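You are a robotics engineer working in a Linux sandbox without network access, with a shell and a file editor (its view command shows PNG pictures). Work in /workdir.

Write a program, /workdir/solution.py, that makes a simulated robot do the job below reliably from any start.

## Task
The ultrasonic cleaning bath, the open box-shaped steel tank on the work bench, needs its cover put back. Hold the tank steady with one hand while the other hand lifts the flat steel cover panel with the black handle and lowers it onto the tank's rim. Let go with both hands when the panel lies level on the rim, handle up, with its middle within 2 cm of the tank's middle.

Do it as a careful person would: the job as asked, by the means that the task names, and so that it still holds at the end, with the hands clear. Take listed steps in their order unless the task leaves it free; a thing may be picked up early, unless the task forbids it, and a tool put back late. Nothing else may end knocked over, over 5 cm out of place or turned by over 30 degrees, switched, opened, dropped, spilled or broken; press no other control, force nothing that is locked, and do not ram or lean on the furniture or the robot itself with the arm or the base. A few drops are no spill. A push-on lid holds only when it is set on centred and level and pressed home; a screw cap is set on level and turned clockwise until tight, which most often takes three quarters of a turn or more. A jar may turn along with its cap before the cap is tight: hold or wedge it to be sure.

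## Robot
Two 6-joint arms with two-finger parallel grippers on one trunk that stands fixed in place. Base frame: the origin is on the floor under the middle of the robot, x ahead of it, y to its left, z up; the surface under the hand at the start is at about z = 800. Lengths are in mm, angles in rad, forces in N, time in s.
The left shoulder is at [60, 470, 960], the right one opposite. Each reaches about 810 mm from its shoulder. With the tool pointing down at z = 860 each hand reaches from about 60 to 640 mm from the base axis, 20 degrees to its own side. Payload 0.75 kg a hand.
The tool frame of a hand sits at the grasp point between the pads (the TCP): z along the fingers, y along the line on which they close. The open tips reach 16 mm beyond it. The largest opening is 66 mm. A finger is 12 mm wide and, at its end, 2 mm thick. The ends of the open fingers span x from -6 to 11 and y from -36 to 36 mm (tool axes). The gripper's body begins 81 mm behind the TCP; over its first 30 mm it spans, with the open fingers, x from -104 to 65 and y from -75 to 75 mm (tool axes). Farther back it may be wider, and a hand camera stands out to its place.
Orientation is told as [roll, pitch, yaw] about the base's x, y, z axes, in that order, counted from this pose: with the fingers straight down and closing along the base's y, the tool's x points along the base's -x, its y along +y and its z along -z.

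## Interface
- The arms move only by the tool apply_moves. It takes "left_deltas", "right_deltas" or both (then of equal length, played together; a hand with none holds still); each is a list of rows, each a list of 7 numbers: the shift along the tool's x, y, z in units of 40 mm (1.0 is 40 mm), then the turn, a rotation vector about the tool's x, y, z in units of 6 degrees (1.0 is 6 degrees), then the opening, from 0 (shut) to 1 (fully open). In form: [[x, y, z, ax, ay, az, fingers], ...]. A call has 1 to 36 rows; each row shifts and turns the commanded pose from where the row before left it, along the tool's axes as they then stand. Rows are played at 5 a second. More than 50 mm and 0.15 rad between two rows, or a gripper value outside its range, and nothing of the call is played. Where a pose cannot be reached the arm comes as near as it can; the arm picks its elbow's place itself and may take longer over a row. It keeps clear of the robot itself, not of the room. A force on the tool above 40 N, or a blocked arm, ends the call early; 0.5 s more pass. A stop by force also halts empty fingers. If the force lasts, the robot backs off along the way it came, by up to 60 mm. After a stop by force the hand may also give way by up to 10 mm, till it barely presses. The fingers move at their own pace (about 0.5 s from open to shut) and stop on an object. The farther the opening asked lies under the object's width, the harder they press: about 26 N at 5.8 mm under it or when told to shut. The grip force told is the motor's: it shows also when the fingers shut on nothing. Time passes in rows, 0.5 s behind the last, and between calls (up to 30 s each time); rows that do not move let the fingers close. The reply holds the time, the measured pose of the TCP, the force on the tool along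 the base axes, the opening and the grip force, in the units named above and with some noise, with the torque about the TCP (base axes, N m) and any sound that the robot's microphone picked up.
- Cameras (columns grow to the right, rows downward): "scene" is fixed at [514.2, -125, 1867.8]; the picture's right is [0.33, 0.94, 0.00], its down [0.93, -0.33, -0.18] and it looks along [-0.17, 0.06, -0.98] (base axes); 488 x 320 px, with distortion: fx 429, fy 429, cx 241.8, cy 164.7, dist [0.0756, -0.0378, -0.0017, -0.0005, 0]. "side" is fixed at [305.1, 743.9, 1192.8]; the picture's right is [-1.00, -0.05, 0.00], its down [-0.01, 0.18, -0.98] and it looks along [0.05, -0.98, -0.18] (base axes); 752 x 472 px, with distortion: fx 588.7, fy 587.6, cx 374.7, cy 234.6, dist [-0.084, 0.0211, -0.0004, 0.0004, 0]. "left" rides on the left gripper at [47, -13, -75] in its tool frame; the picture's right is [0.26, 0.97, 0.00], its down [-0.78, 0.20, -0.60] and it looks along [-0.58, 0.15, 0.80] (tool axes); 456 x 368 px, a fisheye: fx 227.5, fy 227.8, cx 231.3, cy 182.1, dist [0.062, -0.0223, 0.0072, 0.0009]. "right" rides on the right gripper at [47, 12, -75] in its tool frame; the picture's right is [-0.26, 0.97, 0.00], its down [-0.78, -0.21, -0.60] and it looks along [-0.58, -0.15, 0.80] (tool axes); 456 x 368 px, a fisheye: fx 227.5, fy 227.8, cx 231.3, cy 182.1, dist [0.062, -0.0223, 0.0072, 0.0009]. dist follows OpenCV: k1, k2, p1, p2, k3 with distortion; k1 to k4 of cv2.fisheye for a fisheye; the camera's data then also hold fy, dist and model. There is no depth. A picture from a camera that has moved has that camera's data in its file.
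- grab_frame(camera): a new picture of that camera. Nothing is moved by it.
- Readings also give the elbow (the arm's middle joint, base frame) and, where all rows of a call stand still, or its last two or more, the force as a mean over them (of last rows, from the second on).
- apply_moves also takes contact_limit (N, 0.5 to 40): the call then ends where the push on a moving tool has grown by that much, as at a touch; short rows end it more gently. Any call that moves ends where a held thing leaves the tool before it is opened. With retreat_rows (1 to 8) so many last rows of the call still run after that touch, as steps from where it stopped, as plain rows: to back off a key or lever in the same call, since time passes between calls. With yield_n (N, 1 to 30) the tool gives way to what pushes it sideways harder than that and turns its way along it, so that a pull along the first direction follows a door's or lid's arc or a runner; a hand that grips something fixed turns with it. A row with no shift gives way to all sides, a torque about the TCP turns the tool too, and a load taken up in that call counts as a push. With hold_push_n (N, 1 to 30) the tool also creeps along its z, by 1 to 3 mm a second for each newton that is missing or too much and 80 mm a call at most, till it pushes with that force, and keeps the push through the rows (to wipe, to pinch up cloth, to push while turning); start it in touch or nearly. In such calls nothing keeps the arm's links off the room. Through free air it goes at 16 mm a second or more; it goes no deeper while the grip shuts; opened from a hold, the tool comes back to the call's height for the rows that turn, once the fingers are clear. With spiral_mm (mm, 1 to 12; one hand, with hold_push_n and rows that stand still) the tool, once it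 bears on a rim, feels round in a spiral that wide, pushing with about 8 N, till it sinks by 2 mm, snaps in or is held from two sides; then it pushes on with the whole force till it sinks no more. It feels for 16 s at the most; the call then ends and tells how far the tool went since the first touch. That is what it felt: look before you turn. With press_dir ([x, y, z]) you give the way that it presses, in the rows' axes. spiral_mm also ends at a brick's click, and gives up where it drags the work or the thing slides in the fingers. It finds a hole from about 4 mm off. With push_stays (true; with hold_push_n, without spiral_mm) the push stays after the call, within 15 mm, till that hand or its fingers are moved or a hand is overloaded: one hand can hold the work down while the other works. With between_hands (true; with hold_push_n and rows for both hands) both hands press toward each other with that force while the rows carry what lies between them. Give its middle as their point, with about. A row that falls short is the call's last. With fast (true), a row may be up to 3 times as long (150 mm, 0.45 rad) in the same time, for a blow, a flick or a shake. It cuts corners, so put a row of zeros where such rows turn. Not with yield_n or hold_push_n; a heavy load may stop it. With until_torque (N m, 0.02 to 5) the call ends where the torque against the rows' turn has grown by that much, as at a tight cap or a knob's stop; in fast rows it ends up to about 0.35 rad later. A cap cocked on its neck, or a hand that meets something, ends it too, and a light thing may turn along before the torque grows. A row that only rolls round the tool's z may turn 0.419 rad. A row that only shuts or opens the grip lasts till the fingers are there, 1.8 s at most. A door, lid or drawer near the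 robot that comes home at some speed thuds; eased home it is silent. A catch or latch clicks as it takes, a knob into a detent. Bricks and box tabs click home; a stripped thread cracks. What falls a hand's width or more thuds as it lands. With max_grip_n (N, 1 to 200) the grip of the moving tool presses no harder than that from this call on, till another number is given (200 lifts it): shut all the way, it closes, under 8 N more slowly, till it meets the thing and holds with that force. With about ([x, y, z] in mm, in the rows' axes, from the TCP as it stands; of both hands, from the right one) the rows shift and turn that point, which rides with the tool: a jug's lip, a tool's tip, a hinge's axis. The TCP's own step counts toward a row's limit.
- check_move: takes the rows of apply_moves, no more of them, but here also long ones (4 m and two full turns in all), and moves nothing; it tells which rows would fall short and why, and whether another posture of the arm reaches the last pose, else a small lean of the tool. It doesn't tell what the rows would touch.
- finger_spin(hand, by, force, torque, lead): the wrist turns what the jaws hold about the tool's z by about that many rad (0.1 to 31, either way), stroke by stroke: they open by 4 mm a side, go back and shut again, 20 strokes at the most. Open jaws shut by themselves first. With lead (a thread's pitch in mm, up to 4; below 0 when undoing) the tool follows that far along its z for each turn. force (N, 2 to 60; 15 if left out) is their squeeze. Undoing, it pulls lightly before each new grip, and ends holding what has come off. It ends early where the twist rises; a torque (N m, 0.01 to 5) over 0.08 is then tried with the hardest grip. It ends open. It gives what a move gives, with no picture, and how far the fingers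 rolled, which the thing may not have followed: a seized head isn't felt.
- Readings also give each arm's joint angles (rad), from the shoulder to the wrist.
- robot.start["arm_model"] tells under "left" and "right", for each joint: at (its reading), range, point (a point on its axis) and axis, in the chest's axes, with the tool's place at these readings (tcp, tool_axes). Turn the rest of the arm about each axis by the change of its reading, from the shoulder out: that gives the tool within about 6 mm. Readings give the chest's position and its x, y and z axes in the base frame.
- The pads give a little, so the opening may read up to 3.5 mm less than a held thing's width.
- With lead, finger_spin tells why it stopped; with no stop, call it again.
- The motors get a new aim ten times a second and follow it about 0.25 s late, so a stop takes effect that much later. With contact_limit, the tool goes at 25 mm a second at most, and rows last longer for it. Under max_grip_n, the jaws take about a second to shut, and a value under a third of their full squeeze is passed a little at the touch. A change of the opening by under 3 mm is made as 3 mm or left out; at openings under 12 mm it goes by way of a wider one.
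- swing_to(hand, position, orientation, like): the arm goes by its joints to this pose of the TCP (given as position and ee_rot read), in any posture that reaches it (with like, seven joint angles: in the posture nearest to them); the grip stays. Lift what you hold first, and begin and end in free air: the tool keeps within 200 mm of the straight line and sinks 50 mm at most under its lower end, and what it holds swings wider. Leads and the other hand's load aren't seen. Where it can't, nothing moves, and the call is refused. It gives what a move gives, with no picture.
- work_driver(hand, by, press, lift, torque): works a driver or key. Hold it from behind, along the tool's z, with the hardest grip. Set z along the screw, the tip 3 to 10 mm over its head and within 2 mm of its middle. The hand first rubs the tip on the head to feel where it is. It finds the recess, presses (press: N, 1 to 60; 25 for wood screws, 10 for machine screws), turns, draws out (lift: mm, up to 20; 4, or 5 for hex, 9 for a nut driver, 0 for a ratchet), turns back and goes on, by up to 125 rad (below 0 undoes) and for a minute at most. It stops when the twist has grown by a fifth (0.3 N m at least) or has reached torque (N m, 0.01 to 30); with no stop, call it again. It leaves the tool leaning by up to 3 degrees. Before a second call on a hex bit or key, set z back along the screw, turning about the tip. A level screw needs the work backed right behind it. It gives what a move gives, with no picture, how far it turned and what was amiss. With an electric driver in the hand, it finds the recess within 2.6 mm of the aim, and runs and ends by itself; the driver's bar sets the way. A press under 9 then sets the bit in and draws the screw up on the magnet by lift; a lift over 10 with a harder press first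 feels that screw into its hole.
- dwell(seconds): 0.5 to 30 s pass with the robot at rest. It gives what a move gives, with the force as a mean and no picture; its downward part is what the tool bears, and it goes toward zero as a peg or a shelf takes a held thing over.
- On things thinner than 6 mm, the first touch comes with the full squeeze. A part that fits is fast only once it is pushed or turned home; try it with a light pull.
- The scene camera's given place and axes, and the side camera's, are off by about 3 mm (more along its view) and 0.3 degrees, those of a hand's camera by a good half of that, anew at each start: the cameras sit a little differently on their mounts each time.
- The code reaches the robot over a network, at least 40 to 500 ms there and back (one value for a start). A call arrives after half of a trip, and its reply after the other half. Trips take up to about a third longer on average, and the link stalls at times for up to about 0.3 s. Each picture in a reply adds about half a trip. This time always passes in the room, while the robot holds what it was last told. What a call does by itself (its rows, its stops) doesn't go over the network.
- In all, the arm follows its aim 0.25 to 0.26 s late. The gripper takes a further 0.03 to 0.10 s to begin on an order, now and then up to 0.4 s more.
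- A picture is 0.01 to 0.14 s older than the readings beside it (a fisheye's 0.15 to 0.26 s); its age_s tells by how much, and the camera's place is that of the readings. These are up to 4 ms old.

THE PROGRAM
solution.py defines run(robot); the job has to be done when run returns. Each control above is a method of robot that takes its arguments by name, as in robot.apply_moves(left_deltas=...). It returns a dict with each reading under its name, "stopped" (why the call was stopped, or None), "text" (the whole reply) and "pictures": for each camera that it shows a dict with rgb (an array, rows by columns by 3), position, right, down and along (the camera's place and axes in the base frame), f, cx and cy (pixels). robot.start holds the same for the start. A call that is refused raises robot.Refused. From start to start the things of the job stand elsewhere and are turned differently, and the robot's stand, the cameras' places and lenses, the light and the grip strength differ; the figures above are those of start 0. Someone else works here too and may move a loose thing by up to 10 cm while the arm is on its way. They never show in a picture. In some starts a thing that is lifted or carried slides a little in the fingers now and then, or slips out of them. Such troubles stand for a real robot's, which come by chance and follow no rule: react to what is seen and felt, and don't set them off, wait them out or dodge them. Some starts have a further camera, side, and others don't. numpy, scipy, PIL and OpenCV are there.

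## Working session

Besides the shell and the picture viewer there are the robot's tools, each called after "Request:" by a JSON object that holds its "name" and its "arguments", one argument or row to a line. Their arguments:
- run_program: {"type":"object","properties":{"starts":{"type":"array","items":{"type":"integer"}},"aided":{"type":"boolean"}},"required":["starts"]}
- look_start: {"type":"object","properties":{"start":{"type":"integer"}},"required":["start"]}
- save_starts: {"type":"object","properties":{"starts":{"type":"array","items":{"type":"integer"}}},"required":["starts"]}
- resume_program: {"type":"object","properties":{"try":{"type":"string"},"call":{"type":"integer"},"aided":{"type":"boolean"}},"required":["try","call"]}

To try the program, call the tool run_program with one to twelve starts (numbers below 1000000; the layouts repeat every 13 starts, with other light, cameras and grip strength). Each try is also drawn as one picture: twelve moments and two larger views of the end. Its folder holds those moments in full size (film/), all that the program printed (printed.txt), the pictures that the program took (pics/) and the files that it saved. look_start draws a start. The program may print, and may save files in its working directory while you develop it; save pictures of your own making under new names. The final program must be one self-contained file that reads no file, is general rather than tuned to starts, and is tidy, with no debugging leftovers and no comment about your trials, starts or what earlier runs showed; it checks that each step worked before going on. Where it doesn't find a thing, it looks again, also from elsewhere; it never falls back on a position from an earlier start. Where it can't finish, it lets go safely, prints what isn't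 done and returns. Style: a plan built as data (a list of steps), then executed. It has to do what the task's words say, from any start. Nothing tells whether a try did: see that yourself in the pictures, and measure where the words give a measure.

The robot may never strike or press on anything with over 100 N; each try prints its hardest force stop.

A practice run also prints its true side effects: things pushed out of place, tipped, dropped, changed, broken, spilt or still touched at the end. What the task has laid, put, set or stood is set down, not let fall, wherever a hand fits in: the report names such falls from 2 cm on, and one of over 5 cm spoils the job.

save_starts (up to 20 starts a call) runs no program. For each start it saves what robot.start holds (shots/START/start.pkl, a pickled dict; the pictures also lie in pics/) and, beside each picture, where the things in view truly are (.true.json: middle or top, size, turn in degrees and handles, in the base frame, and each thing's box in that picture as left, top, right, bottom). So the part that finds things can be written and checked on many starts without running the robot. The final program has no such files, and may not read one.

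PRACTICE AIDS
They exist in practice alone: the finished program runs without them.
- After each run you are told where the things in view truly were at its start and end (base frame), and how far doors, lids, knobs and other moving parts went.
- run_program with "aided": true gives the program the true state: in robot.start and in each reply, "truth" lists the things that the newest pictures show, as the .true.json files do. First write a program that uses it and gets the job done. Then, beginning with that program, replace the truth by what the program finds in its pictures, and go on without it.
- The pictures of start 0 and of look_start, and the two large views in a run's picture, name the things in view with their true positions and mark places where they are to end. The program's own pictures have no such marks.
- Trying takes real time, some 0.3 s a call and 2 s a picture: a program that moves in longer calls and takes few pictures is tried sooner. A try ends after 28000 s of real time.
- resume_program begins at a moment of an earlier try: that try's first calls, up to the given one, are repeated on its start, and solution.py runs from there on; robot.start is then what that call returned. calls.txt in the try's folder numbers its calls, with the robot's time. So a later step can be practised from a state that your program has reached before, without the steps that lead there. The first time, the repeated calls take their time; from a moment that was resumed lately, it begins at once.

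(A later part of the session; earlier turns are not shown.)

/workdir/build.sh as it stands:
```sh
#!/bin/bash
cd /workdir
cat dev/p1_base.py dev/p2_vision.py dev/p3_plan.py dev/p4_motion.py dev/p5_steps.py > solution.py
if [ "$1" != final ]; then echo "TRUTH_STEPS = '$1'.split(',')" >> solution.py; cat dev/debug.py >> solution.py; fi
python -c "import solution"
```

```bash
cd /workdir && cat dev/p5_steps.py dev/debug.py
```

```text
# ----------------------------------------------------------------- finding

WORK_AREA = (230, 680, -560, 420)
LEFT_PARKED = Pose(np.array([280.0, 380, 1130]), turn(UP, -0.4) @ FINGERS_DOWN)
RIGHT_PARKED = Pose(np.array([200.0, -520, 1150]), FINGERS_DOWN)
LOOKOUTS = [("scene", RIGHT_PARKED), ("scene", RIGHT_PARKED),
            ("right", Pose(np.array([280.0, -330, 1120]), FINGERS_DOWN)),
            ("right", Pose(np.array([300.0, -120, 1150]), turn(UP, 0.5) @ FINGERS_DOWN))]

# How far a guess may be off: three shifts and three turns.
SCENE_DOUBT = (6, 6, 3, 0.005, 0.005, 0.05)
FIRST_DOUBT = (9, 9, 8, 0.05, 0.05, 0.05)
NEXT_DOUBT = (3, 3, 3, 0.015, 0.015, 0.015)
SLIDE_DOUBT = (3, 1, 4, 0.04, 0.07, 0.012)

Find = namedtuple("Find", "pose camera view")


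def flex_frame(arm):
    """The frame about which the hand truly stands turned from its reading."""
    return Pose(arm.pose.apply([0, 0, -WRIST / 2]), np.eye(3))


def levelled(pose, pivot, z):
    """Where a thing that lies level at height z is, if a camera that is turned about pivot shows it at pose."""
    R = turn(unit(np.cross(pose.R[:, 2], UP)), pose.tilt)
    return level_pose(*(pivot + R @ (pose.p - pivot))[:2], z, Pose(pose.p, R @ pose.R).yaw)


def search(rig, outline, places):
    """Looks for a thing from one lookout after another. A place is a height and the solids that may hide it there."""
    for camera, lookout in LOOKOUTS:
        if rig.right.miss(lookout) > 20:
            rig.right.travel([lookout], pace=35)
        whole = rig.look(camera)
        finds = []
        for z, solids in places:
            view = whole.behind(*solids)
            for guess in view.search(outline, z, WORK_AREA):
                frame, doubt, trials = (guess, SCENE_DOUBT, 0) if camera == "scene" else (flex_frame(rig.right), FIRST_DOUBT, 2000)
                seen = view.fit(outline, guess, doubt, frame, trials)
                sure = seen.match > 0.6 and seen.handle > 0.8 if outline.has_handle else seen.match > 0.8
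                if sure and seen.shown >= 60:
                    finds.append((seen.merit, Find(levelled(seen.pose, frame.p, z), camera, view)))
        if finds:
            return max(finds, key=lambda pair: pair[0])[1]
    raise Trouble("it is not in sight")


def confirm_place(rig, outline, find, solids=()):
    """Makes sure that what the scene camera found has not been moved since."""
    if find.camera != "scene":
        return
    view = rig.look("scene").behind(*solids)
    there, *rivals = (view.fit(outline, guess, SCENE_DOUBT)
                      for guess in [find.pose, *view.search(outline, find.pose.p[2], WORK_AREA)])
    outdone = any(rival.shown >= 60 and rival.match > there.match + 0.15 for rival in rivals)
    if there.shown >= 40 and (outdone or np.linalg.norm((there.pose.p - find.pose.p)[:2]) > 9):
        raise Trouble("it has been moved")


def see_from_hand(arm, outline, guess, doubt, least=0.4, frame=None):
    """The thing's pose in the frame of that arm's readings."""
    for _ in range(2):
        seen = arm.rig.look(arm.name).fit(outline, guess, doubt, frame or flex_frame(arm), trials=4000)
        if seen.match >= least and (seen.handle >= least - 0.15 or not outline.has_handle):
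            return seen.pose
        doubt = 1.5 * np.array(doubt)
    raise Trouble("the hand's camera does not show it where it should be")


# ------------------------------------------------------------------- steps

HOLD_POSTURE = (0.5, -0.3, 0, 2.7, -0.4, -0.7, 0.3)
HOLD_FORCE = 8.0
SEAT_TOLERANCE = 12.0
ATTEMPTS = 8


@dataclass
class Job:
    rig: Rig
    tank: Find = None
    lid: Find = None
    route: Route = None
    at_handle: bool = False
    source: Pose = None     # where the cover is taken up, as the right arm reads it
    seat: Pose = None       # where it is to be set down, likewise
    in_hand: Pose = None    # its pose in the right tool's frame


def holds_tank(job):
    left = job.rig.left
    return left.wanted_gap < FULL_GAP and left.squeeze > 2.5


def holds_cover(job):
    right = job.rig.right
    return right.wanted_gap == 0 and 3.5 < right.gap < 13


def cover_offset(job):
    return np.linalg.norm((job.lid.pose.p - job.tank.pose.p)[:2])


def tank_is_covered(job):
    return job.lid is not None and on_rim(job.lid.pose)


def cover_is_seated(job):
    return (tank_is_covered(job) and cover_offset(job) < SEAT_TOLERANCE
            and abs(wrap(job.lid.pose.yaw - job.tank.pose.yaw, np.pi)) < 7 * DEG)


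def find_tank(job):
    if job.tank is None:
        job.rig.left.travel([LEFT_PARKED], pace=35)
    job.tank = search(job.rig, RIM, [(BENCH_Z, [])])


def corner_hold(tank):
    """The left tool's pose astride the corner nearest to it, and the way in, both in the tank's frame."""
    signs = np.sign(tank.R[:, :2].T @ [-1, 1, 0])
    inward = unit(np.append(-signs, 0))
    R = turn(UP, np.arctan2(inward[1], inward[0])) @ turn([0, 1, 0], -80 * DEG) @ FINGERS_DOWN
    return Pose(np.append(signs * TANK_HALF, TANK_HEIGHT - 45) + 4 * inward, R), inward


def hold_tank(job):
    left, tank = job.rig.left, job.tank.pose
    hold, inward = corner_hold(tank)
    above, before = tank @ hold.shifted(-60 * inward + 130 * UP), tank @ hold.shifted(-55 * inward)
    left.swing(above, HOLD_POSTURE)
    if not tank_is_covered(job):
        confirm_place(job.rig, RIM, job.tank)
    left.way_out = [above]
    left.travel([before], pace=20)
    seen = see_from_hand(left, TANK, tank, FIRST_DOUBT, least=0.55)
    left.way_out.insert(0, seen @ hold.shifted(-50 * inward))
    left.steer(seen @ hold.shifted(-20 * inward), tolerance=3)
    seen = see_from_hand(left, TANK, seen, NEXT_DOUBT)
    left.steer(seen @ hold, pace=6)
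    left.set_gap(26, rest=8, max_grip_n=HOLD_FORCE)
    if not holds_tank(job):
        raise Trouble("the fingers did not meet its corner")
    held = job.rig.look("scene").fit(RIM, tank, SCENE_DOUBT)
    if held.match > 0.8:
        job.tank = job.tank._replace(pose=levelled(held.pose, held.pose.p, BENCH_Z))


def keep_hold(job):
    left = job.rig.left
    if not holds_tank(job):
        left.set_gap(20, rest=8, max_grip_n=HOLD_FORCE)
    if not holds_tank(job):
        raise Trouble("the left hand has lost the tank")


def find_cover(job):
    job.lid = search(job.rig, LID, [(BENCH_Z, [tank_corners(job.tank.pose)]), (RIM_Z, [])])


def reach_cover(job):
    """Chooses the grip and brings the open hand over the handle."""
    right, tank, lid = job.rig.right, job.tank.pose, job.lid.pose
    clutter = job.lid.view.behind(STAND, tank_corners(tank), lid.apply(LID_SOLID)).clutter(lid)
    job.route = choose_route(lid, tank, right.shoulder, clutter)
    if job.route.cost > 80:
        raise Trouble("there is no safe grip on it")
    over = job.route.grip.backed(lift_path(job.route.lid, tank)[1], OFF_BAR)
    hiding = [] if on_rim(lid) else [tank_corners(tank)]
    right.swing(right.aloft(over))
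    confirm_place(job.rig, LID, job.lid, hiding)
    right.wanted_gap = job.route.grip.gap(OFF_BAR)
    right.travel([over], pace=20)
    confirm_place(job.rig, LID, job.lid, hiding)
    right.way_out = [] if on_rim(lid) else [over]


def straddle_handle(job):
    """Lets the fingers down on both sides of the bar, by the hand's camera."""
    right, (_, grip, lid, seat) = job.rig.right, job.route
    seen = see_from_hand(right, LID, lid, FIRST_DOUBT, least=0.55)
    right.steer(grip.backed(seen.shifted(8 * UP), OFF_BAR), tolerance=3)
    seen = see_from_hand(right, LID, seen, NEXT_DOUBT)
    right.wanted_gap = grip.gap(7)
    right.steer(grip.backed(seen, OFF_BAR), tolerance=3, pace=6)
    job.at_handle = True
    right.steer(grip.backed(seen, 9), pace=6)
    job.source = see_from_hand(right, LID, seen, NEXT_DOUBT)
    job.seat = job.source @ lid.inverse() @ seat if on_rim(lid) else seat
    right.steer(grip.backed(job.source, 7), pace=4, rounds=2)
    right.set_gap(NARROW_GAP, rest=3)
    right.steer(grip.backed(job.source, 0), pace=4, rounds=2)
    if right.miss(grip.backed(job.source, 0)) > 8:
        raise Trouble("they did not get there")


def grip_handle(job):
    right = job.rig.right
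    keep_hold(job)
    right.set_gap(0)
    job.in_hand = right.pose.inverse() @ job.source
    if not holds_cover(job):
        raise Trouble("the fingers missed it")


def carried(job):
    """The cover's pose as the right arm reads it."""
    return job.rig.right.pose @ job.in_hand


def tool_for(job, lid):
    return lid @ job.in_hand.inverse()


def check_carried(job, most_slide=np.inf):
    """Makes sure that both hands still hold, and sees how the cover sits in the fingers."""
    right, grip = job.rig.right, job.route.grip
    if not holds_cover(job):
        raise Trouble("it slipped out of the fingers")
    keep_hold(job)
    try:
        seen = see_from_hand(right, LID, carried(job), SLIDE_DOUBT, frame=carried(job) @ grip.bar)
        job.in_hand = right.pose.inverse() @ seen
    except Trouble:
        print("The cover is still in the fingers, but their camera does not show how it sits.")
    if (job.in_hand.inverse().p - grip.tool.p) @ grip.retreat > most_slide:
        raise Trouble("it has slid towards the fingertips")


def lift_cover(job):
    right = job.rig.right
    right.start_rising()
    right.steer(tool_for(job, job.source.shifted(HOVER * UP)), tolerance=6, pace=8, rounds=3)
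    check_carried(job, most_slide=np.inf if on_rim(job.source) else 8)


def raise_cover(job):
    right = job.rig.right
    _, over, high = lift_path(job.source, job.tank.pose)
    right.way_out = []
    right.steer(tool_for(job, over), tolerance=8, pace=16, rounds=1)
    right.steer(tool_for(job, high), tolerance=8, pace=24, rounds=2)
    check_carried(job, most_slide=11)
    right.steer(tool_for(job, high), tolerance=8, rounds=2)
    if right.miss(tool_for(job, high)) > 15:
        raise Trouble("it did not come up high enough")


def carry_to(job, place):
    right = job.rig.right
    path = carry_path(carried(job), place, right.shoulder)
    right.travel([tool_for(job, pose.shifted(6 * UP)) for pose in path], pace=28)


def carry_cover(job):
    carry_to(job, just_before(job.seat, job.rig.right.shoulder))
    check_carried(job)


def centre_cover(job):
    right, hover = job.rig.right, job.seat.shifted(HOVER * UP)
    for _ in range(3):
        right.steer(tool_for(job, hover), tolerance=3)
        check_carried(job)
        if right.miss(tool_for(job, hover)) < 5:
            return
    if right.miss(tool_for(job, hover)) > 15:
        raise Trouble("it did not get there")


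def lower_cover(job):
    """Lowers the cover until it is borne and the hand sinks no further, then takes the push off."""
    right = job.rig.right
    right.follow([right.pose.shifted(-5 * UP)], pace=5)
    heights = [np.inf, np.inf, right.pose.p[2]]
    while heights[-3] - heights[-1] > 3 or right.command.p[2] > heights[-1] - 9:
        if len(heights) > 20:
            raise Trouble("it met nothing below")
        right.follow([right.command.shifted(-5 * UP)], pace=6)
        heights.append(right.pose.p[2])
    right.follow([right.pose], pace=5)


def leave_handle(job):
    """Opens, and draws the fingers off the bar along their slant, opening wider as they clear the plate."""
    right, grip = job.rig.right, job.route.grip
    right.set_gap(max(right.wanted_gap, NARROW_GAP + 2))
    start = right.pose
    retreat = start.R @ grip.tool.R.T @ grip.retreat
    right.start_rising()
    for distance in (10, 20, 34):
        right.wanted_gap = max(right.wanted_gap, grip.gap((right.pose.p[2] - start.p[2]) / retreat[2]))
        right.steer(start.shifted(distance * retreat + UP), tolerance=3.5, pace=5)
    job.at_handle = False


def withdraw_right(job):
    right = job.rig.right
    if job.at_handle:
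        leave_handle(job)
    right.back_out()
    if right.miss(RIGHT_PARKED) > 20:
        right.steer(right.aloft(right.pose), tolerance=15, pace=18, rounds=2)
        right.swing(RIGHT_PARKED)
    if right.wanted_gap < FULL_GAP:
        right.set_gap(FULL_GAP)


def check_cover(job):
    find_cover(job)
    if not on_rim(job.lid.pose):
        raise Trouble("it lies on the bench")
    if not cover_is_seated(job):
        raise Trouble(f"it lies askew, {cover_offset(job):.0f} mm off the tank's middle")


def check_result(job):
    find_cover(job)
    if not tank_is_covered(job) or cover_offset(job) > SEAT_TOLERANCE + 4:
        raise Trouble("it has shifted")


def withdraw_left(job):
    left = job.rig.left
    if left.wanted_gap < FULL_GAP:
        left.set_gap(FULL_GAP, rest=6)
    left.back_out()


def put_cover_down(job):
    """Sets the cover on the rim if that will bear it, or else back where it was taken up."""
    right, lid = job.rig.right, carried(job)
    over_rim = job.seat.inverse() @ lid
    if (abs(over_rim.p[:2]) > (85, 25)).any() or abs(over_rim.yaw) > 20 * DEG:
        low, over, high = lift_path(job.source, job.tank.pose)
        if not on_rim(job.source):
            if np.linalg.norm((lid.p - high.p)[:2]) > 50:
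                carry_to(job, high)
            if carried(job).p[2] > over.p[2]:
                right.travel([tool_for(job, over)], pace=24)
            right.way_out = [job.route.grip.backed(over, OFF_BAR)]
        right.steer(tool_for(job, low), tolerance=5)
    lower_cover(job)


# -------------------------------------------------------------------- plan

Step = namedtuple("Step", "aim action skip_if", defaults=[lambda job: False])

PLAN = [
    Step("find the tank", find_tank, skip_if=lambda job: holds_tank(job) or tank_is_covered(job)),
    Step("take hold of the tank", hold_tank, skip_if=holds_tank),
    Step("find the cover", find_cover),
    Step("reach over the cover", reach_cover, skip_if=cover_is_seated),
    Step("bring the fingers astride the handle", straddle_handle, skip_if=cover_is_seated),
    Step("grip the handle", grip_handle, skip_if=cover_is_seated),
    Step("lift the cover", lift_cover, skip_if=cover_is_seated),
    Step("raise the cover above the rim", raise_cover, skip_if=tank_is_covered),
    Step("carry the cover to the tank", carry_cover, skip_if=tank_is_covered),
    Step("bring the cover over its seat", centre_cover, skip_if=cover_is_seated),
    Step("lower the cover onto the rim", lower_cover, skip_if=cover_is_seated),
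    Step("let go of the cover", withdraw_right),
    Step("confirm that the cover is seated", check_cover),
    Step("let go of the tank", withdraw_left),
    Step("confirm that the cover has stayed seated", check_result),
]

RECOVERY = [
    Step("put the cover down", put_cover_down, skip_if=lambda job: not holds_cover(job)),
    Step("take the right hand away", withdraw_right),
    Step("take the left hand away", withdraw_left, skip_if=holds_tank),
]

GIVING_UP = [
    Step("let go of the tank", withdraw_left),
]


def execute(steps, job):
    """Does the steps in order; returns the one that failed, or None."""
    for step in steps:
        try:
            if not step.skip_if(job):
                step.action(job)
        except Trouble as trouble:
            print(f"Could not {step.aim}: {trouble}.")
            return step
    return None


def run(robot):
    job = Job(Rig(robot))
    for _ in range(ATTEMPTS):
        failed = execute(PLAN, job)
        if failed is None:
            print(f"Done: the cover lies on the rim, {cover_offset(job):.0f} mm from the tank's middle.")
            return
        if not any(execute(RECOVERY, job) is None for _ in range(3)):
            break
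    execute(GIVING_UP, job)
    print("Not done:", "; ".join(step.aim for step in PLAN[PLAN.index(failed):]) + ".")

# ---- development wrapper
import pickle, traceback, builtins
_OUT = open('trace.txt', 'w', buffering=1)
def print(*a):
    builtins.print(*a, file=_OUT)
    if not str(a[0]).startswith((' ', 'STEP')): builtins.print(*a)
np.set_printoptions(precision=1, suppress=True, linewidth=200)
_LOG = []
_STEP = ['']
def _true(things, name):
    for t in things or []:
        if t['name'] == name: return t
def _fmt(t):
    return 'none' if t is None else f"{t['centre']} y{t['yaw']:.0f} t{t['tilt']} z{t['foot_top_z'][0]:.0f}"
_call, _look, _fit, _run, _choose = Rig.call, Rig.look, View.fit, run, choose_route
def call(self, control, **a):
    r = _call(self, control, **a)
    for line in self.reading['text'].splitlines():
        if 'out of reach' in line or 'sound' in line or 'heard' in line: print('  !!', line[:200])
    for arm in (self.left, self.right):
        if f'{arm.name}_deltas' in a or a.get('hand') == arm.name:
            R = self.reading; n = arm.name; F = np.array(R[n+'_wrist_force'])
            print(f"  {_STEP[0][:10]:10s} {n[0]} t{R['time']:.0f} n{len(a.get(n+'_deltas',[]))} p{arm.pose.p} lag{arm.command.p-arm.pose.p} {rotvec(arm.command.R@arm.pose.R.T)/DEG} F{F} |{np.linalg.norm(F):.0f}| sp{arm.span(arm.pose):.0f} g{arm.gap}/{arm.squeeze} L{self.left.gap}/{self.left.squeeze}", r or '')
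            if _STEP[0] in TRUTH_STEPS and 'truth' in self.robot.start:
                th = self.robot.grab_frame(camera='scene').get('truth')
                print('        TRUE lid', _fmt(_true(th, 'bath lid')), ' tank', _fmt(_true(th, 'ultrasonic bath')), ' T', R[n+'_wrist_torque'], 'q', R[n+'_joint angles'])
    return r
class _Spy:
    def __init__(s, robot): s._r = robot; s.frame = None
    def __getattr__(s, k): return getattr(s._r, k)
    def grab_frame(s, camera): s.frame = s._r.grab_frame(camera=camera); return s.frame
def look(self, camera):
    v = _look(self, camera); th = self.robot.frame.get('truth')
    v.entry = dict(tag=_STEP[0], cam=camera, pic=v.picture, truth=th, hiding=[], fits=[], read={k: x for k, x in self.reading.items() if k not in ('pictures', 'truth', 'text')})
    _LOG.append(v.entry)
    if th: print(f'    look {len(_LOG)-1} {camera} TRUE lid', _fmt(_true(th, 'bath lid')), ' tank', _fmt(_true(th, 'ultrasonic bath')))
    return v
def fit(self, outline, guess, doubt, frame=None, trials=0):
    s = _fit(self, outline, guess, doubt, frame, trials)
    name = 'LID' if outline is LID else 'RIM' if outline is RIM else 'TANK'
    self.entry['fits'].append(dict(outline=name, guess=(guess.p, guess.R), pose=(s.pose.p, s.pose.R), match=s.match, shown=s.shown, handle=s.handle, merit=s.merit, doubt=doubt))
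    if self.entry['cam'] != 'scene' or s.match > 0.8 or s.handle > 0.8 or (len(self.entry['fits']) == 1 and not _STEP[0].startswith(('find', 'check'))):
        print(f"    fit {len(_LOG)-1} {self.entry['cam']} {name} p{s.pose.p} y{s.pose.yaw/DEG:.1f} up{s.pose.R[:2,2]/DEG} d{s.pose.p-guess.p} m{s.match:.2f} n{s.shown} h{s.handle:.2f} M{s.merit:.0f}")
    return s
def choose_route(*a):
    r = _choose(*a); g = r.grip
    print(f'    grip cost {r.cost:.1f} lean {g.lean/DEG:.0f} roll {g.roll/DEG:.0f} off {g.offset} yaw {r.lid.yaw/DEG:.0f} seat {r.seat.p}'); return r
Rig.call, Rig.look, View.fit = call, look, fit
def _named(f):
    def g(job):
        _STEP[0] = f.__name__; print('STEP', f.__name__); _JOB[:] = [job]; f(job)
        if f.__name__ == 'carry_cover' and 'hover' in TRUTH_STEPS: _STEP[0] = 'hover'; job.rig.look('scene'); job.rig.look('left')
        if f.__name__ in ('lower_cover', 'centre_cover', 'carry_cover', 'raise_cover', 'lift_cover', 'grip_handle'):
            l = carried(job); print('  AT', f.__name__, l.p, f'{l.yaw/DEG:.1f}', l.R[:2, 2]/DEG, 'seat', job.seat.p, f'{job.seat.yaw/DEG:.1f}', 'SLIDE', *(lambda D: (D.p, rotvec(D.R)/DEG))((job.route.grip.tool.inverse() @ job.route.grip.bar).inverse() @ job.in_hand @ job.route.grip.bar))
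    g.__name__ = f.__name__; g.__doc__ = f.__doc__
    return g
_JOB = []
def run(robot):
    for L in (PLAN, RECOVERY, GIVING_UP):
        for i, s in enumerate(L): L[i] = s._replace(action=_named(s.action))
    try: _run(_Spy(robot))
    except Exception: print(traceback.format_exc())
    pickle.dump(_LOG, open('log.pkl', 'wb'))
```

```bash
cd /workdir && ./build.sh none
```

```text
(no output)
```

Request:
{"name": "run_program", "arguments": {
  "starts": [9,11,7,0],
  "aided": true
}}

```text
start 9: the program ran to its end; ended at 209 s after 144 calls; force stops 0; side effects: none; picture: runs/010_start9/film.png
truly, at the start (base frame, mm): ultrasonic bath middle [448.0, 150.0, 890.0], turned 90.0 degrees; bath lid middle [473.0, -96.0, 816.0], turned 6.0 degrees; air duster trigger key middle [300.0, -450.0, 969.0], slid to -0.0 (shut 0.0, open 2.0); ultrasonic bath timer knob middle [544.0, 184.0, 832.0], turned to 0.0 degrees (shut 0.0, open 270.0); macro pad c key middle [516.0, 347.0, 820.0], slid to -0.0 (shut 0.0, open 4.0); air duster middle [343.0, -450.0, 883.0], turned 90.0 degrees; macro pad b key middle [516.0, 371.0, 820.0], slid to -0.0 (shut 0.0, open 4.0); macro pad a key middle [516.0, 395.0, 820.0], slid to -0.0 (shut 0.0, open 4.0)
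truly, at the end (base frame, mm): ultrasonic bath middle [449.0, 150.0, 890.0], turned 90.0 degrees; bath lid middle [449.0, 157.0, 996.0], turned 93.0 degrees; air duster trigger key middle [300.0, -450.0, 969.0], slid to -0.0 (shut 0.0, open 2.0); air duster middle [343.0, -450.0, 883.0], turned 90.0 degrees; macro pad d key middle [516.0, 323.0, 820.0], slid to -0.0 (shut 0.0, open 4.0); macro pad c key middle [516.0, 347.0, 820.0], slid to -0.0 (shut 0.0, open 4.0); macro pad b key middle [516.0, 371.0, 820.0], slid to -0.0 (shut 0.0, open 4.0); macro pad power switch middle [519.0, 298.0, 818.0], turned to -0.0 degrees (shut 0.0, open 24.0); macro pad a key middle [516.0, 395.0, 820.0], slid to -0.0 (shut 0.0, open 4.0); macro pad middle [540.0, 350.0, 810.0], turned -90.0 degrees; ultrasonic bath timer knob middle [546.0, 183.0, 832.0], turned to 0.0 degrees (shut 0.0, open 270.0); battery tester test key middle [528.0, 482.0, 822.0], slid to -0.0 (shut 0.0, open 2.0); battery tester middle [550.0, 500.0, 814.0], turned -90.0 degrees; key switch middle [650.0, 300.0, 810.0], turned -90.0 degrees; key switch middle [650.0, 340.0, 810.0], turned -90.0 degrees; switch tray middle [650.0, 340.0, 806.0], turned -90.0 degrees
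truly, parts that move: air duster trigger key slides from 0 (shut) to 2 (open) mm: -0 at the start, -0 to -0 on the way, -0 at the end; ultrasonic bath timer knob turns from 0 (shut) to 270 (open) degrees: 0 at the start, 0 to 0 on the way, 0 at the end; macro pad c key slides from 0 (shut) to 4 (open) mm: -0 at the start, -0 to -0 on the way, -0 at the end; macro pad b key slides from 0 (shut) to 4 (open) mm: -0 at the start, -0 to -0 on the way, -0 at the end; macro pad a key slides from 0 (shut) to 4 (open) mm: -0 at the start, -0 to -0 on the way, -0 at the end; battery tester test key slides from 0 (shut) to 2 (open) mm: -0 at the start, -0 to -0 on the way, -0 at the end; macro pad d key slides from 0 (shut) to 4 (open) mm: -0 at the start, -0 to -0 on the way, -0 at the end; macro pad power switch turns from 0 (shut) to 24 (open) degrees: -0 at the start, -0 to -0 on the way, -0 at the end
Could not confirm that the cover is seated: it lies askew, 17 mm off the tank's middle.
Done: the cover lies on the rim, 4 mm from the tank's middle.

start 11: the program ran to its end; ended at 189 s after 146 calls; force stops 0; side effects: none; picture: runs/010_start11/film.png
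truly, at the start (base frame, mm): ultrasonic bath middle [448.0, 150.0, 890.0], turned 90.0 degrees; bath lid middle [493.0, -123.0, 816.0], turned -165.0 degrees; air duster trigger key middle [300.0, -450.0, 969.0], slid to -0.0 (shut 0.0, open 2.0); macro pad b key middle [516.0, 371.0, 820.0], slid to -0.0 (shut 0.0, open 4.0); macro pad middle [540.0, 350.0, 810.0], turned -90.0 degrees; macro pad a key middle [516.0, 395.0, 820.0], slid to -0.0 (shut 0.0, open 4.0); air duster middle [343.0, -450.0, 883.0], turned 90.0 degrees
truly, at the end (base frame, mm): ultrasonic bath middle [449.0, 150.0, 890.0], turned 90.0 degrees; bath lid middle [452.0, 154.0, 996.0], turned -89.0 degrees; air duster trigger key middle [300.0, -450.0, 969.0], slid to -0.0 (shut 0.0, open 2.0); air duster middle [343.0, -450.0, 883.0], turned 90.0 degrees; macro pad d key middle [516.0, 323.0, 820.0], slid to -0.0 (shut 0.0, open 4.0); macro pad c key middle [516.0, 347.0, 820.0], slid to -0.0 (shut 0.0, open 4.0); macro pad b key middle [516.0, 371.0, 820.0], slid to -0.0 (shut 0.0, open 4.0); macro pad power switch middle [519.0, 298.0, 818.0], turned to -0.0 degrees (shut 0.0, open 24.0); macro pad a key middle [516.0, 395.0, 820.0], slid to -0.0 (shut 0.0, open 4.0); macro pad middle [540.0, 350.0, 810.0], turned -90.0 degrees; battery tester test key middle [528.0, 482.0, 822.0], slid to -0.0 (shut 0.0, open 2.0); battery tester middle [550.0, 500.0, 814.0], turned -90.0 degrees; key switch middle [650.0, 340.0, 810.0], turned -90.0 degrees; key switch middle [650.0, 300.0, 810.0], turned -90.0 degrees; key switch middle [650.0, 380.0, 810.0], turned -90.0 degrees; switch tray middle [650.0, 340.0, 806.0], turned -90.0 degrees
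truly, parts that move: air duster trigger key slides from 0 (shut) to 2 (open) mm: -0 at the start, -0 to -0 on the way, -0 at the end; macro pad b key slides from 0 (shut) to 4 (open) mm: -0 at the start, -0 to -0 on the way, -0 at the end; macro pad a key slides from 0 (shut) to 4 (open) mm: -0 at the start, -0 to -0 on the way, -0 at the end; battery tester test key slides from 0 (shut) to 2 (open) mm: -0 at the start, -0 to -0 on the way, -0 at the end; macro pad d key slides from 0 (shut) to 4 (open) mm: -0 at the start, -0 to -0 on the way, -0 at the end; macro pad c key slides from 0 (shut) to 4 (open) mm: -0 at the start, -0 to -0 on the way, -0 at the end; macro pad power switch turns from 0 (shut) to 24 (open) degrees: -0 at the start, -0 to -0 on the way, -0 at the end; badge press ram slides from 0 (shut) to 60 (open) mm: -0 at the start, -0 to -0 on the way, -0 at the end
Could not confirm that the cover is seated: it lies askew, 36 mm off the tank's middle.
Done: the cover lies on the rim, 6 mm from the tank's middle.

start 7: the program ran to its end; ended at 169 s after 139 calls; force stops 0; side effects: none; picture: runs/010_start7/film.png
truly, at the start (base frame, mm): ultrasonic bath middle [498.0, 100.0, 890.0], turned 90.0 degrees; bath lid middle [428.0, -167.0, 816.0], turned -11.0 degrees; ultrasonic bath timer knob middle [594.0, 134.0, 832.0], turned to 0.0 degrees (shut 0.0, open 270.0); macro pad c key middle [566.0, 297.0, 820.0], slid to -0.0 (shut 0.0, open 4.0); macro pad b key middle [566.0, 321.0, 820.0], slid to -0.0 (shut 0.0, open 4.0); macro pad a key middle [566.0, 345.0, 820.0], slid to -0.0 (shut 0.0, open 4.0); air duster trigger key middle [350.0, -500.0, 969.0], slid to -0.0 (shut 0.0, open 2.0); macro pad middle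 [590.0, 300.0, 810.0], turned -90.0 degrees
truly, at the end (base frame, mm): ultrasonic bath middle [499.0, 100.0, 890.0], turned 90.0 degrees; bath lid middle [501.0, 104.0, 996.0], turned 88.0 degrees; air duster trigger key middle [350.0, -500.0, 969.0], slid to -0.0 (shut 0.0, open 2.0); air duster middle [392.0, -500.0, 883.0], turned 90.0 degrees; macro pad d key middle [566.0, 273.0, 820.0], slid to -0.0 (shut 0.0, open 4.0); macro pad c key middle [566.0, 297.0, 820.0], slid to -0.0 (shut 0.0, open 4.0); macro pad b key middle [566.0, 321.0, 820.0], slid to -0.0 (shut 0.0, open 4.0); macro pad power switch middle [569.0, 248.0, 818.0], turned to -0.0 degrees (shut 0.0, open 24.0); macro pad a key middle [566.0, 345.0, 820.0], slid to -0.0 (shut 0.0, open 4.0); macro pad middle [590.0, 300.0, 810.0], turned -90.0 degrees; ultrasonic bath timer knob middle [595.0, 133.0, 832.0], turned to 0.0 degrees (shut 0.0, open 270.0); battery tester test key middle [578.0, 432.0, 822.0], slid to -0.0 (shut 0.0, open 2.0); battery tester middle [600.0, 450.0, 814.0], turned -90.0 degrees; key switch middle [700.0, 290.0, 810.0], turned -90.0 degrees; key switch middle [700.0, 250.0, 810.0], turned -90.0 degrees; key switch middle [700.0, 330.0, 810.0], turned -90.0 degrees
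truly, parts that move: ultrasonic bath timer knob turns from 0 (shut) to 270 (open) degrees: 0 at the start, 0 to 0 on the way, 0 at the end; macro pad c key slides from 0 (shut) to 4 (open) mm: -0 at the start, -0 to -0 on the way, -0 at the end; macro pad b key slides from 0 (shut) to 4 (open) mm: -0 at the start, -0 to -0 on the way, -0 at the end; macro pad a key slides from 0 (shut) to 4 (open) mm: -0 at the start, -0 to -0 on the way, -0 at the end; air duster trigger key slides from 0 (shut) to 2 (open) mm: -0 at the start, -0 to -0 on the way, -0 at the end; battery tester test key slides from 0 (shut) to 2 (open) mm: -0 at the start, -0 to -0 on the way, -0 at the end; macro pad d key slides from 0 (shut) to 4 (open) mm: -0 at the start, -0 to -0 on the way, -0 at the end; macro pad power switch turns from 0 (shut) to 24 (open) degrees: -0 at the start, -0 to -0 on the way, -0 at the end
Could not confirm that the cover is seated: it lies askew, 17 mm off the tank's middle.
Done: the cover lies on the rim, 6 mm from the tank's middle.

start 0: the program ran to its end; ended at 126 s after 89 calls; force stops 0; side effects: none; picture: runs/010_start0/film.png
truly, at the start (base frame, mm): ultrasonic bath middle [448.0, 100.0, 890.0], turned 90.0 degrees; bath lid middle [359.0, -299.0, 816.0], turned 88.0 degrees; air duster trigger key middle [300.0, -500.0, 969.0], slid to -0.0 (shut 0.0, open 2.0); ultrasonic bath timer knob middle [544.0, 134.0, 832.0], turned to 0.0 degrees (shut 0.0, open 270.0); air duster middle [342.0, -500.0, 883.0], turned 90.0 degrees; badge blank middle [520.0, -370.0, 803.0], turned -90.0 degrees; macro pad c key middle [516.0, 297.0, 820.0], slid to -0.0 (shut 0.0, open 4.0); macro pad b key middle [516.0, 321.0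, 820.0], slid to -0.0 (shut 0.0, open 4.0); macro pad middle [540.0, 300.0, 810.0], turned -90.0 degrees; macro pad a key middle [516.0, 345.0, 820.0], slid to -0.0 (shut 0.0, open 4.0)
truly, at the end (base frame, mm): ultrasonic bath middle [449.0, 100.0, 890.0], turned 90.0 degrees; bath lid middle [446.0, 104.0, 996.0], turned 91.0 degrees; air duster trigger key middle [300.0, -500.0, 969.0], slid to -0.0 (shut 0.0, open 2.0); air duster middle [342.0, -500.0, 883.0], turned 90.0 degrees; macro pad d key middle [516.0, 273.0, 820.0], slid to -0.0 (shut 0.0, open 4.0); macro pad c key middle [516.0, 297.0, 820.0], slid to -0.0 (shut 0.0, open 4.0); macro pad power switch middle [520.0, 248.0, 818.0], turned to -0.0 degrees (shut 0.0, open 24.0); macro pad b key middle [516.0, 321.0, 820.0], slid to -0.0 (shut 0.0, open 4.0); macro pad a key middle [516.0, 345.0, 820.0], slid to -0.0 (shut 0.0, open 4.0); macro pad middle [540.0, 300.0, 810.0], turned -90.0 degrees; ultrasonic bath timer knob middle [546.0, 132.0, 832.0], turned to 0.0 degrees (shut 0.0, open 270.0); battery tester test key middle [528.0, 432.0, 822.0], slid to -0.0 (shut 0.0, open 2.0); battery tester middle [550.0, 450.0, 814.0], turned -90.0 degrees; key switch middle [650.0, 250.0, 810.0], turned -90.0 degrees; key switch middle [650.0, 290.0, 810.0], turned -90.0 degrees; switch tray middle [650.0, 290.0, 806.0], turned -90.0 degrees
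truly, parts that move: air duster trigger key slides from 0 (shut) to 2 (open) mm: -0 at the start, -0 to -0 on the way, -0 at the end; ultrasonic bath timer knob turns from 0 (shut) to 270 (open) degrees: 0 at the start, 0 to 0 on the way, 0 at the end; macro pad c key slides from 0 (shut) to 4 (open) mm: -0 at the start, -0 to -0 on the way, -0 at the end; macro pad b key slides from 0 (shut) to 4 (open) mm: -0 at the start, -0 to -0 on the way, -0 at the end; macro pad a key slides from 0 (shut) to 4 (open) mm: -0 at the start, -0 to -0 on the way, -0 at the end; battery tester test key slides from 0 (shut) to 2 (open) mm: -0 at the start, -0 to -0 on the way, -0 at the end; macro pad d key slides from 0 (shut) to 4 (open) mm: -0 at the start, -0 to -0 on the way, -0 at the end; macro pad power switch turns from 0 (shut) to 24 (open) degrees: -0 at the start, -0 to -0 on the way, -0 at the end
Could not bring the fingers astride the handle: the hand's camera does not show it where it should be.
Done: the cover lies on the rim, 5 mm from the tank's middle.
```

```bash
cd /workdir && grep -v "^  [a-z_ ]\{10\} [lr] t" runs/010_start11/trace.txt | cut -c1-190 | sed -n 1,140p
```

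```text
STEP find_tank
    look 0 scene TRUE lid [493.0, -123.0, 816.0] y-165 t0 z800  tank [448.0, 150.0, 890.0] y90 t0 z800
    fit 0 scene RIM p[452.8 157.6 800.4] y90.0 up[ 0. -0.] d[0.8 0.6 0.4] m1.00 n156 h0.00 M150
    fit 0 scene RIM p[452.8 129.6 800. ] y90.1 up[ 0. -0.] d[ 0.8 -3.4 -0. ] m0.92 n156 h0.00 M133
    fit 0 scene RIM p[481.5 157.5 800.5] y89.9 up[ 0. -0.] d[2.5 0.5 0.5] m0.81 n156 h0.00 M110
STEP hold_tank
    look 1 scene TRUE lid [493.0, -123.0, 816.0] y-165 t0 z800  tank [448.0, 150.0, 890.0] y90 t0 z800
    fit 1 scene RIM p[452.8 157.7 800.4] y90.0 up[ 0. -0.] d[0.  0.1 0.4] m0.99 n156 h0.00 M150
    fit 1 scene RIM p[452.8 157.6 800.5] y90.0 up[ 0. -0.] d[0.8 0.6 0.5] m0.99 n156 h0.00 M150
    fit 1 scene RIM p[452.8 129.6 800. ] y90.1 up[ 0. -0.] d[ 0.8 -3.4  0. ] m0.92 n156 h0.00 M134
    fit 1 scene RIM p[481.5 157.5 800.4] y89.9 up[ 0. -0.] d[2.5 0.5 0.4] m0.81 n156 h0.00 M111
    look 2 left TRUE lid [493.0, -123.0, 816.0] y-165 t0 z800  tank [448.0, 150.0, 890.0] y90 t0 z800
    fit 2 left TANK p[452.6 150.7 796. ] y90.4 up[1.9 0.9] d[-0.2 -6.9 -4. ] m0.88 n93 h0.00 M74
    look 3 left TRUE lid [493.0, -123.0, 816.0] y-165 t0 z800  tank [448.0, 150.0, 890.0] y90 t0 z800
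    fit 3 left TANK p[450.8 149.1 798.2] y90.9 up[1.9 1.1] d[-1.8 -1.6  2.3] m0.84 n87 h0.00 M67
    look 4 scene TRUE lid [493.0, -123.0, 816.0] y-165 t0 z800  tank [448.0, 150.0, 890.0] y90 t0 z800
    fit 4 scene RIM p[452.8 157.6 800.4] y90.0 up[-0. -0.] d[ 0.  -0.   0.4] m0.99 n143 h0.00 M138
STEP find_cover
    look 5 scene TRUE lid [493.0, -123.0, 816.0] y-165 t0 z800  tank [448.0, 150.0, 890.0] y90 t0 z800
    fit 5 scene LID p[ 499.1 -115.1  799.9] y14.7 up[ 0. -0.] d[-0.9  0.9 -0.1] m1.00 n186 h1.00 M201
    fit 5 scene LID p[ 498.5 -115.3  800. ] y14.8 up[-0. -0.] d[13.5  3.7  0. ] m1.00 n186 h1.00 M198
STEP reach_cover
    grip cost 10.1 lean 49 roll -36 off -6 yaw 15 seat [452.8 117.6 980. ]
    look 6 scene TRUE lid [493.0, -123.0, 816.0] y-165 t0 z800  tank [449.0, 150.0, 890.0] y90 t0 z800
    fit 6 scene LID p[ 499.  -115.2  799.9] y14.8 up[ 0. -0.] d[-0.1 -0.1 -0.1] m1.00 n128 h1.00 M147
    fit 6 scene LID p[ 499.  -115.2  799.9] y14.9 up[ 0. -0.] d[-1.   0.8 -0.1] m1.00 n128 h1.00 M147
    fit 6 scene LID p[ 498.1 -115.4  800.3] y14.8 up[-0. -0.] d[13.1  3.6  0.3] m1.00 n127 h1.00 M144
    look 7 scene TRUE lid [493.0, -123.0, 816.0] y-165 t0 z800  tank [449.0, 150.0, 890.0] y90 t0 z800
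    fit 7 scene LID p[ 498.7 -114.9  799.8] y14.7 up[ 0. -0.] d[-0.3  0.3 -0.2] m1.00 n124 h1.00 M144
    fit 7 scene LID p[ 498.7 -114.9  799.9] y14.7 up[ 0. -0.] d[ 1.7  1.1 -0.1] m1.00 n124 h1.00 M144
STEP straddle_handle
    look 8 right TRUE lid [493.0, -123.0, 816.0] y-165 t0 z800  tank [449.0, 150.0, 890.0] y90 t0 z800
    fit 8 right LID p[ 486.4 -113.9  793.5] y14.2 up[ 3.2 -1.8] d[-12.7   1.2  -6.5] m0.78 n67 h0.45 M61
    look 9 right TRUE lid [493.0, -123.0, 816.0] y-165 t0 z800  tank [449.0, 150.0, 890.0] y90 t0 z800
    fit 9 right LID p[ 484.5 -118.1  791.6] y13.5 up[ 3.3 -1.5] d[-1.8 -4.1 -2. ] m0.59 n85 h0.72 M69
    look 10 right TRUE lid [493.0, -123.0, 816.0] y-165 t0 z800  tank [449.0, 150.0, 890.0] y90 t0 z800
    fit 10 right LID p[ 484.7 -119.3  791.7] y13.2 up[ 2.9 -1.5] d[ 0.1 -1.2  0.1] m0.49 n86 h0.40 M52
STEP grip_handle
  AT grip_handle [ 484.7 -119.3  791.7] 13.2 [ 2.9 -1.5] seat [452.8 117.6 980. ] 90.0 SLIDE [ 0.4 -0.   1.2] [ 0.3 -0.2 -0.1]
STEP lift_cover
    look 11 right TRUE lid [493.0, -123.0, 843.0] y-166 t0 z826  tank [449.0, 150.0, 890.0] y90 t0 z800
    fit 11 right LID p[ 485.1 -120.3  818.5] y13.6 up[ 2.2 -1.4] d[-0.  -1.  -0.8] m0.83 n36 h0.60 M46
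  AT lift_cover [ 485.1 -120.3  818.5] 13.6 [ 2.2 -1.4] seat [452.8 117.6 980. ] 90.0 SLIDE [-0.1 -0.2  0.1] [-0.2 -0.9 -0. ]
STEP raise_cover
    look 12 right TRUE lid [489.0, -126.0, 1070.0] y-167 t1 z1052  tank [449.0, 150.0, 890.0] y90 t0 z800
    fit 12 right LID p[ 485.3 -121.4 1049.2] y13.3 up[-0.3 -0. ] d[-0.3 -0.5 -0.4] m0.92 n36 h0.83 M56
  AT raise_cover [ 485.3 -121.4 1049.2] 13.3 [-0.3 -0. ] seat [452.8 117.6 980. ] 90.0 SLIDE [-0.6 -0.3 -0.5] [-0.3 -1.2  0. ]
STEP carry_cover
    look 13 right TRUE lid [430.0, 86.0, 1054.0] y-88 t5 z1024  tank [449.0, 150.0, 890.0] y90 t0 z800
    fit 13 right LID p[ 429.1   88.3 1045.1] y90.3 up[1.6 1.4] d[-0.9  0.5  0.6] m0.94 n33 h1.00 M56
  AT carry_cover [ 429.1   88.3 1045.1] 90.3 [1.6 1.4] seat [452.8 117.6 980. ] 90.0 SLIDE [-0.2 -0.1  0.3] [ 0.5 -1.3 -0.1]
STEP centre_cover
    look 14 right TRUE lid [454.0, 114.0, 1015.0] y-88 t3 z990  tank [449.0, 150.0, 890.0] y90 t0 z800
    fit 14 right LID p[ 453.4  115.7 1006.4] y89.8 up[0.  0.1] d[-0.1 -0.4  0.4] m0.88 n33 h1.00 M54
  AT centre_cover [ 453.4  115.7 1006.4] 89.8 [0.  0.1] seat [452.8 117.6 980. ] 90.0 SLIDE [-0.6 -0.2  0.8] [ 0.2 -1.2 -0.1]
STEP lower_cover
  AT lower_cover [456.1 117.4 985.3] 89.3 [-0.7 -1.2] seat [452.8 117.6 980. ] 90.0 SLIDE [-0.6 -0.2  0.8] [ 0.2 -1.2 -0.1]
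STEP withdraw_right
STEP check_cover
    look 15 scene TRUE lid [453.0, 115.0, 996.0] y-87 t0 z980  tank [449.0, 150.0, 890.0] y90 t0 z800
    fit 15 scene LID p[458.1 122.  980.7] y93.2 up[-0. -0.] d[0.1 1.  0.7] m0.93 n180 h1.00 M186
    fit 15 scene LID p[458.1 121.1 981.1] y93.3 up[-0. -0.] d[ 0.1 15.1  1.1] m0.93 n180 h1.00 M183
Could not confirm that the cover is seated: it lies askew, 36 mm off the tank's middle.
STEP withdraw_right
STEP find_cover
    look 16 scene TRUE lid [453.0, 115.0, 996.0] y-87 t0 z980  tank [449.0, 150.0, 890.0] y90 t0 z800
    fit 16 scene LID p[458.1 122.  980.7] y93.2 up[-0. -0.] d[0.1 1.  0.7] m0.93 n180 h1.00 M185
    fit 16 scene LID p[458.2 121.1 981.1] y93.2 up[-0. -0.] d[ 0.2 15.1  1.1] m0.92 n180 h1.00 M180
STEP reach_cover
    grip cost 11.7 lean 55 roll -30 off -18 yaw 93 seat [452.8 157.6 980. ]
    look 17 scene TRUE lid [453.0, 115.0, 996.0] y-87 t0 z980  tank [449.0, 150.0, 890.0] y90 t0 z800
    fit 17 scene LID p[458.1 122.6 980.6] y93.1 up[ 0. -0.] d[-0.   0.6  0.6] m0.93 n149 h1.00 M159
    fit 17 scene LID p[458.1 122.6 980.7] y93.1 up[ 0. -0.] d[0.1 1.6 0.7] m0.93 n149 h1.00 M159
    fit 17 scene LID p[458.1 121.  981.1] y93.3 up[-0. -0.] d[ 0.1 15.   1.1] m0.92 n149 h1.00 M154
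    look 18 scene TRUE lid [453.0, 115.0, 996.0] y-87 t0 z980  tank [449.0, 150.0, 890.0] y90 t0 z800
    fit 18 scene LID p[458.1 123.1 980.4] y93.2 up[ 0. -0.] d[-0.   1.1  0.4] m0.91 n117 h1.00 M130
    fit 18 scene LID p[458.1 123.  980.4] y93.1 up[ 0. -0.] d[0.1 2.  0.4] m0.90 n117 h1.00 M128
STEP straddle_handle
    look 19 right TRUE lid [453.0, 115.0, 996.0] y-87 t0 z980  tank [449.0, 150.0, 890.0] y90 t0 z800
    fit 19 right LID p[456.1 119.4 990.4] y90.6 up[-1.3 -2.1] d[-2.  -2.6 10.4] m0.69 n97 h0.68 M80
    look 20 right TRUE lid [453.0, 115.0, 996.0] y-87 t0 z980  tank [449.0, 150.0, 890.0] y90 t0 z800
    fit 20 right LID p[457.1 118.6 987.2] y90.5 up[-0.9 -2.2] d[ 1.  -0.8 -3.2] m0.64 n91 h0.43 M69
    look 21 right TRUE lid [453.0, 115.0, 996.0] y-87 t0 z980  tank [449.0, 150.0, 890.0] y90 t0 z800
    fit 21 right LID p[458.  117.8 986.7] y90.7 up[-0.7 -2.4] d[ 0.9 -0.8 -0.5] m0.62 n89 h0.33 M57
STEP grip_handle
  AT grip_handle [458.  117.8 986.7] 90.7 [-0.7 -2.4] seat [454.2 153.6 988.1] 87.5 SLIDE [0.  0.1 2.1] [-0.2  0.3  0.2]
STEP lift_cover
    look 22 right TRUE lid [459.0, 113.0, 1011.0] y-87 t4 z985  tank [449.0, 150.0, 890.0] y90 t0 z800
    fit 22 right LID p[ 459.5  115.5 1005.5] y88.3 up[1.2 2. ] d[ 1.2 -1.8 -3.5] m0.80 n41 h0.25 M34
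  AT lift_cover [ 459.5  115.5 1005.5] 88.3 [1.2 2. ] seat [454.2 153.6 988.1] 87.5 SLIDE [-0.1  0.3 -0.4] [1.1 4.8 0.2]
STEP centre_cover
    look 23 right TRUE lid [455.0, 150.0, 1015.0] y-89 t0 z999  tank [449.0, 150.0, 890.0] y90 t0 z800
    fit 23 right LID p[ 455.9  152.9 1010.5] y87.3 up[ 1.1 -2. ] d[ 1.1 -0.2 -3.2] m0.79 n43 h0.00 M27
    look 24 right TRUE lid [455.0, 150.0, 1015.0] y-89 t0 z999  tank [449.0, 150.0, 890.0] y90 t0 z800
    fit 24 right LID p[ 458.8  151.8 1007.9] y87.9 up[-0.2 -2.2] d[ 4.  -1.3 -5.8] m0.82 n44 h0.67 M49
    look 25 right TRUE lid [451.0, 154.0, 1018.0] y-89 t0 z1002  tank [449.0, 150.0, 890.0] y90 t0 z800
    fit 25 right LID p[ 454.5  155.1 1010.5] y87.6 up[-0.4 -2.2] d[ 0.5 -0.4 -0.4] m0.89 n45 h0.83 M59
    look 26 right TRUE lid [452.0, 152.0, 1023.0] y-90 t1 z1005  tank [449.0, 150.0, 890.0] y90 t0 z800
    fit 26 right LID p[ 455.9  153.6 1014.2] y87.6 up[-1.5 -2.3] d[ 0.2 -0.5  0.4] m0.91 n45 h1.00 M65
  AT centre_cover [ 455.9  153.6 1014.2] 87.6 [-1.5 -2.3] seat [454.2 153.6 988.1] 87.5 SLIDE [-3.1 -0.7 -7.7] [0.2 4.1 0.6]
STEP lower_cover
  AT lower_cover [457.8 154.6 986.8] 87.3 [-2.2 -3.6] seat [454.2 153.6 988.1] 87.5 SLIDE [-3.1 -0.7 -7.7] [0.2 4.1 0.6]
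STEP withdraw_right
STEP check_cover
    look 27 scene TRUE lid [452.0, 154.0, 996.0] y-89 t0 z980  tank [449.0, 150.0, 890.0] y90 t0 z800
    fit 27 scene LID p[456.8 151.6 979.7] y90.3 up[-0. -0.] d[ 1.8 -5.4 -0.3] m0.77 n171 h0.86 M148
    fit 27 scene LID p[456.6 163.1 979.2] y90.7 up[-0.  0.] d[ 1.6 -8.9 -0.8] m0.86 n172 h0.93 M158
STEP withdraw_left
STEP check_result
    look 28 scene TRUE lid [452.0, 154.0, 996.0] y-89 t0 z980  tank [449.0, 150.0, 890.0] y90 t0 z800
    fit 28 scene LID p[456.6 161.8 980.4] y90.6 up[-0. -0.] d[1.6 4.8 0.4] m0.84 n186 h1.00 M170
    fit 28 scene LID p[456.6 163.  979.2] y90.7 up[-0.  0.] d[ 1.6 -9.  -0.8] m0.83 n186 h0.93 M164
Done: the cover lies on the rim, 6 mm from the tank's middle.
```

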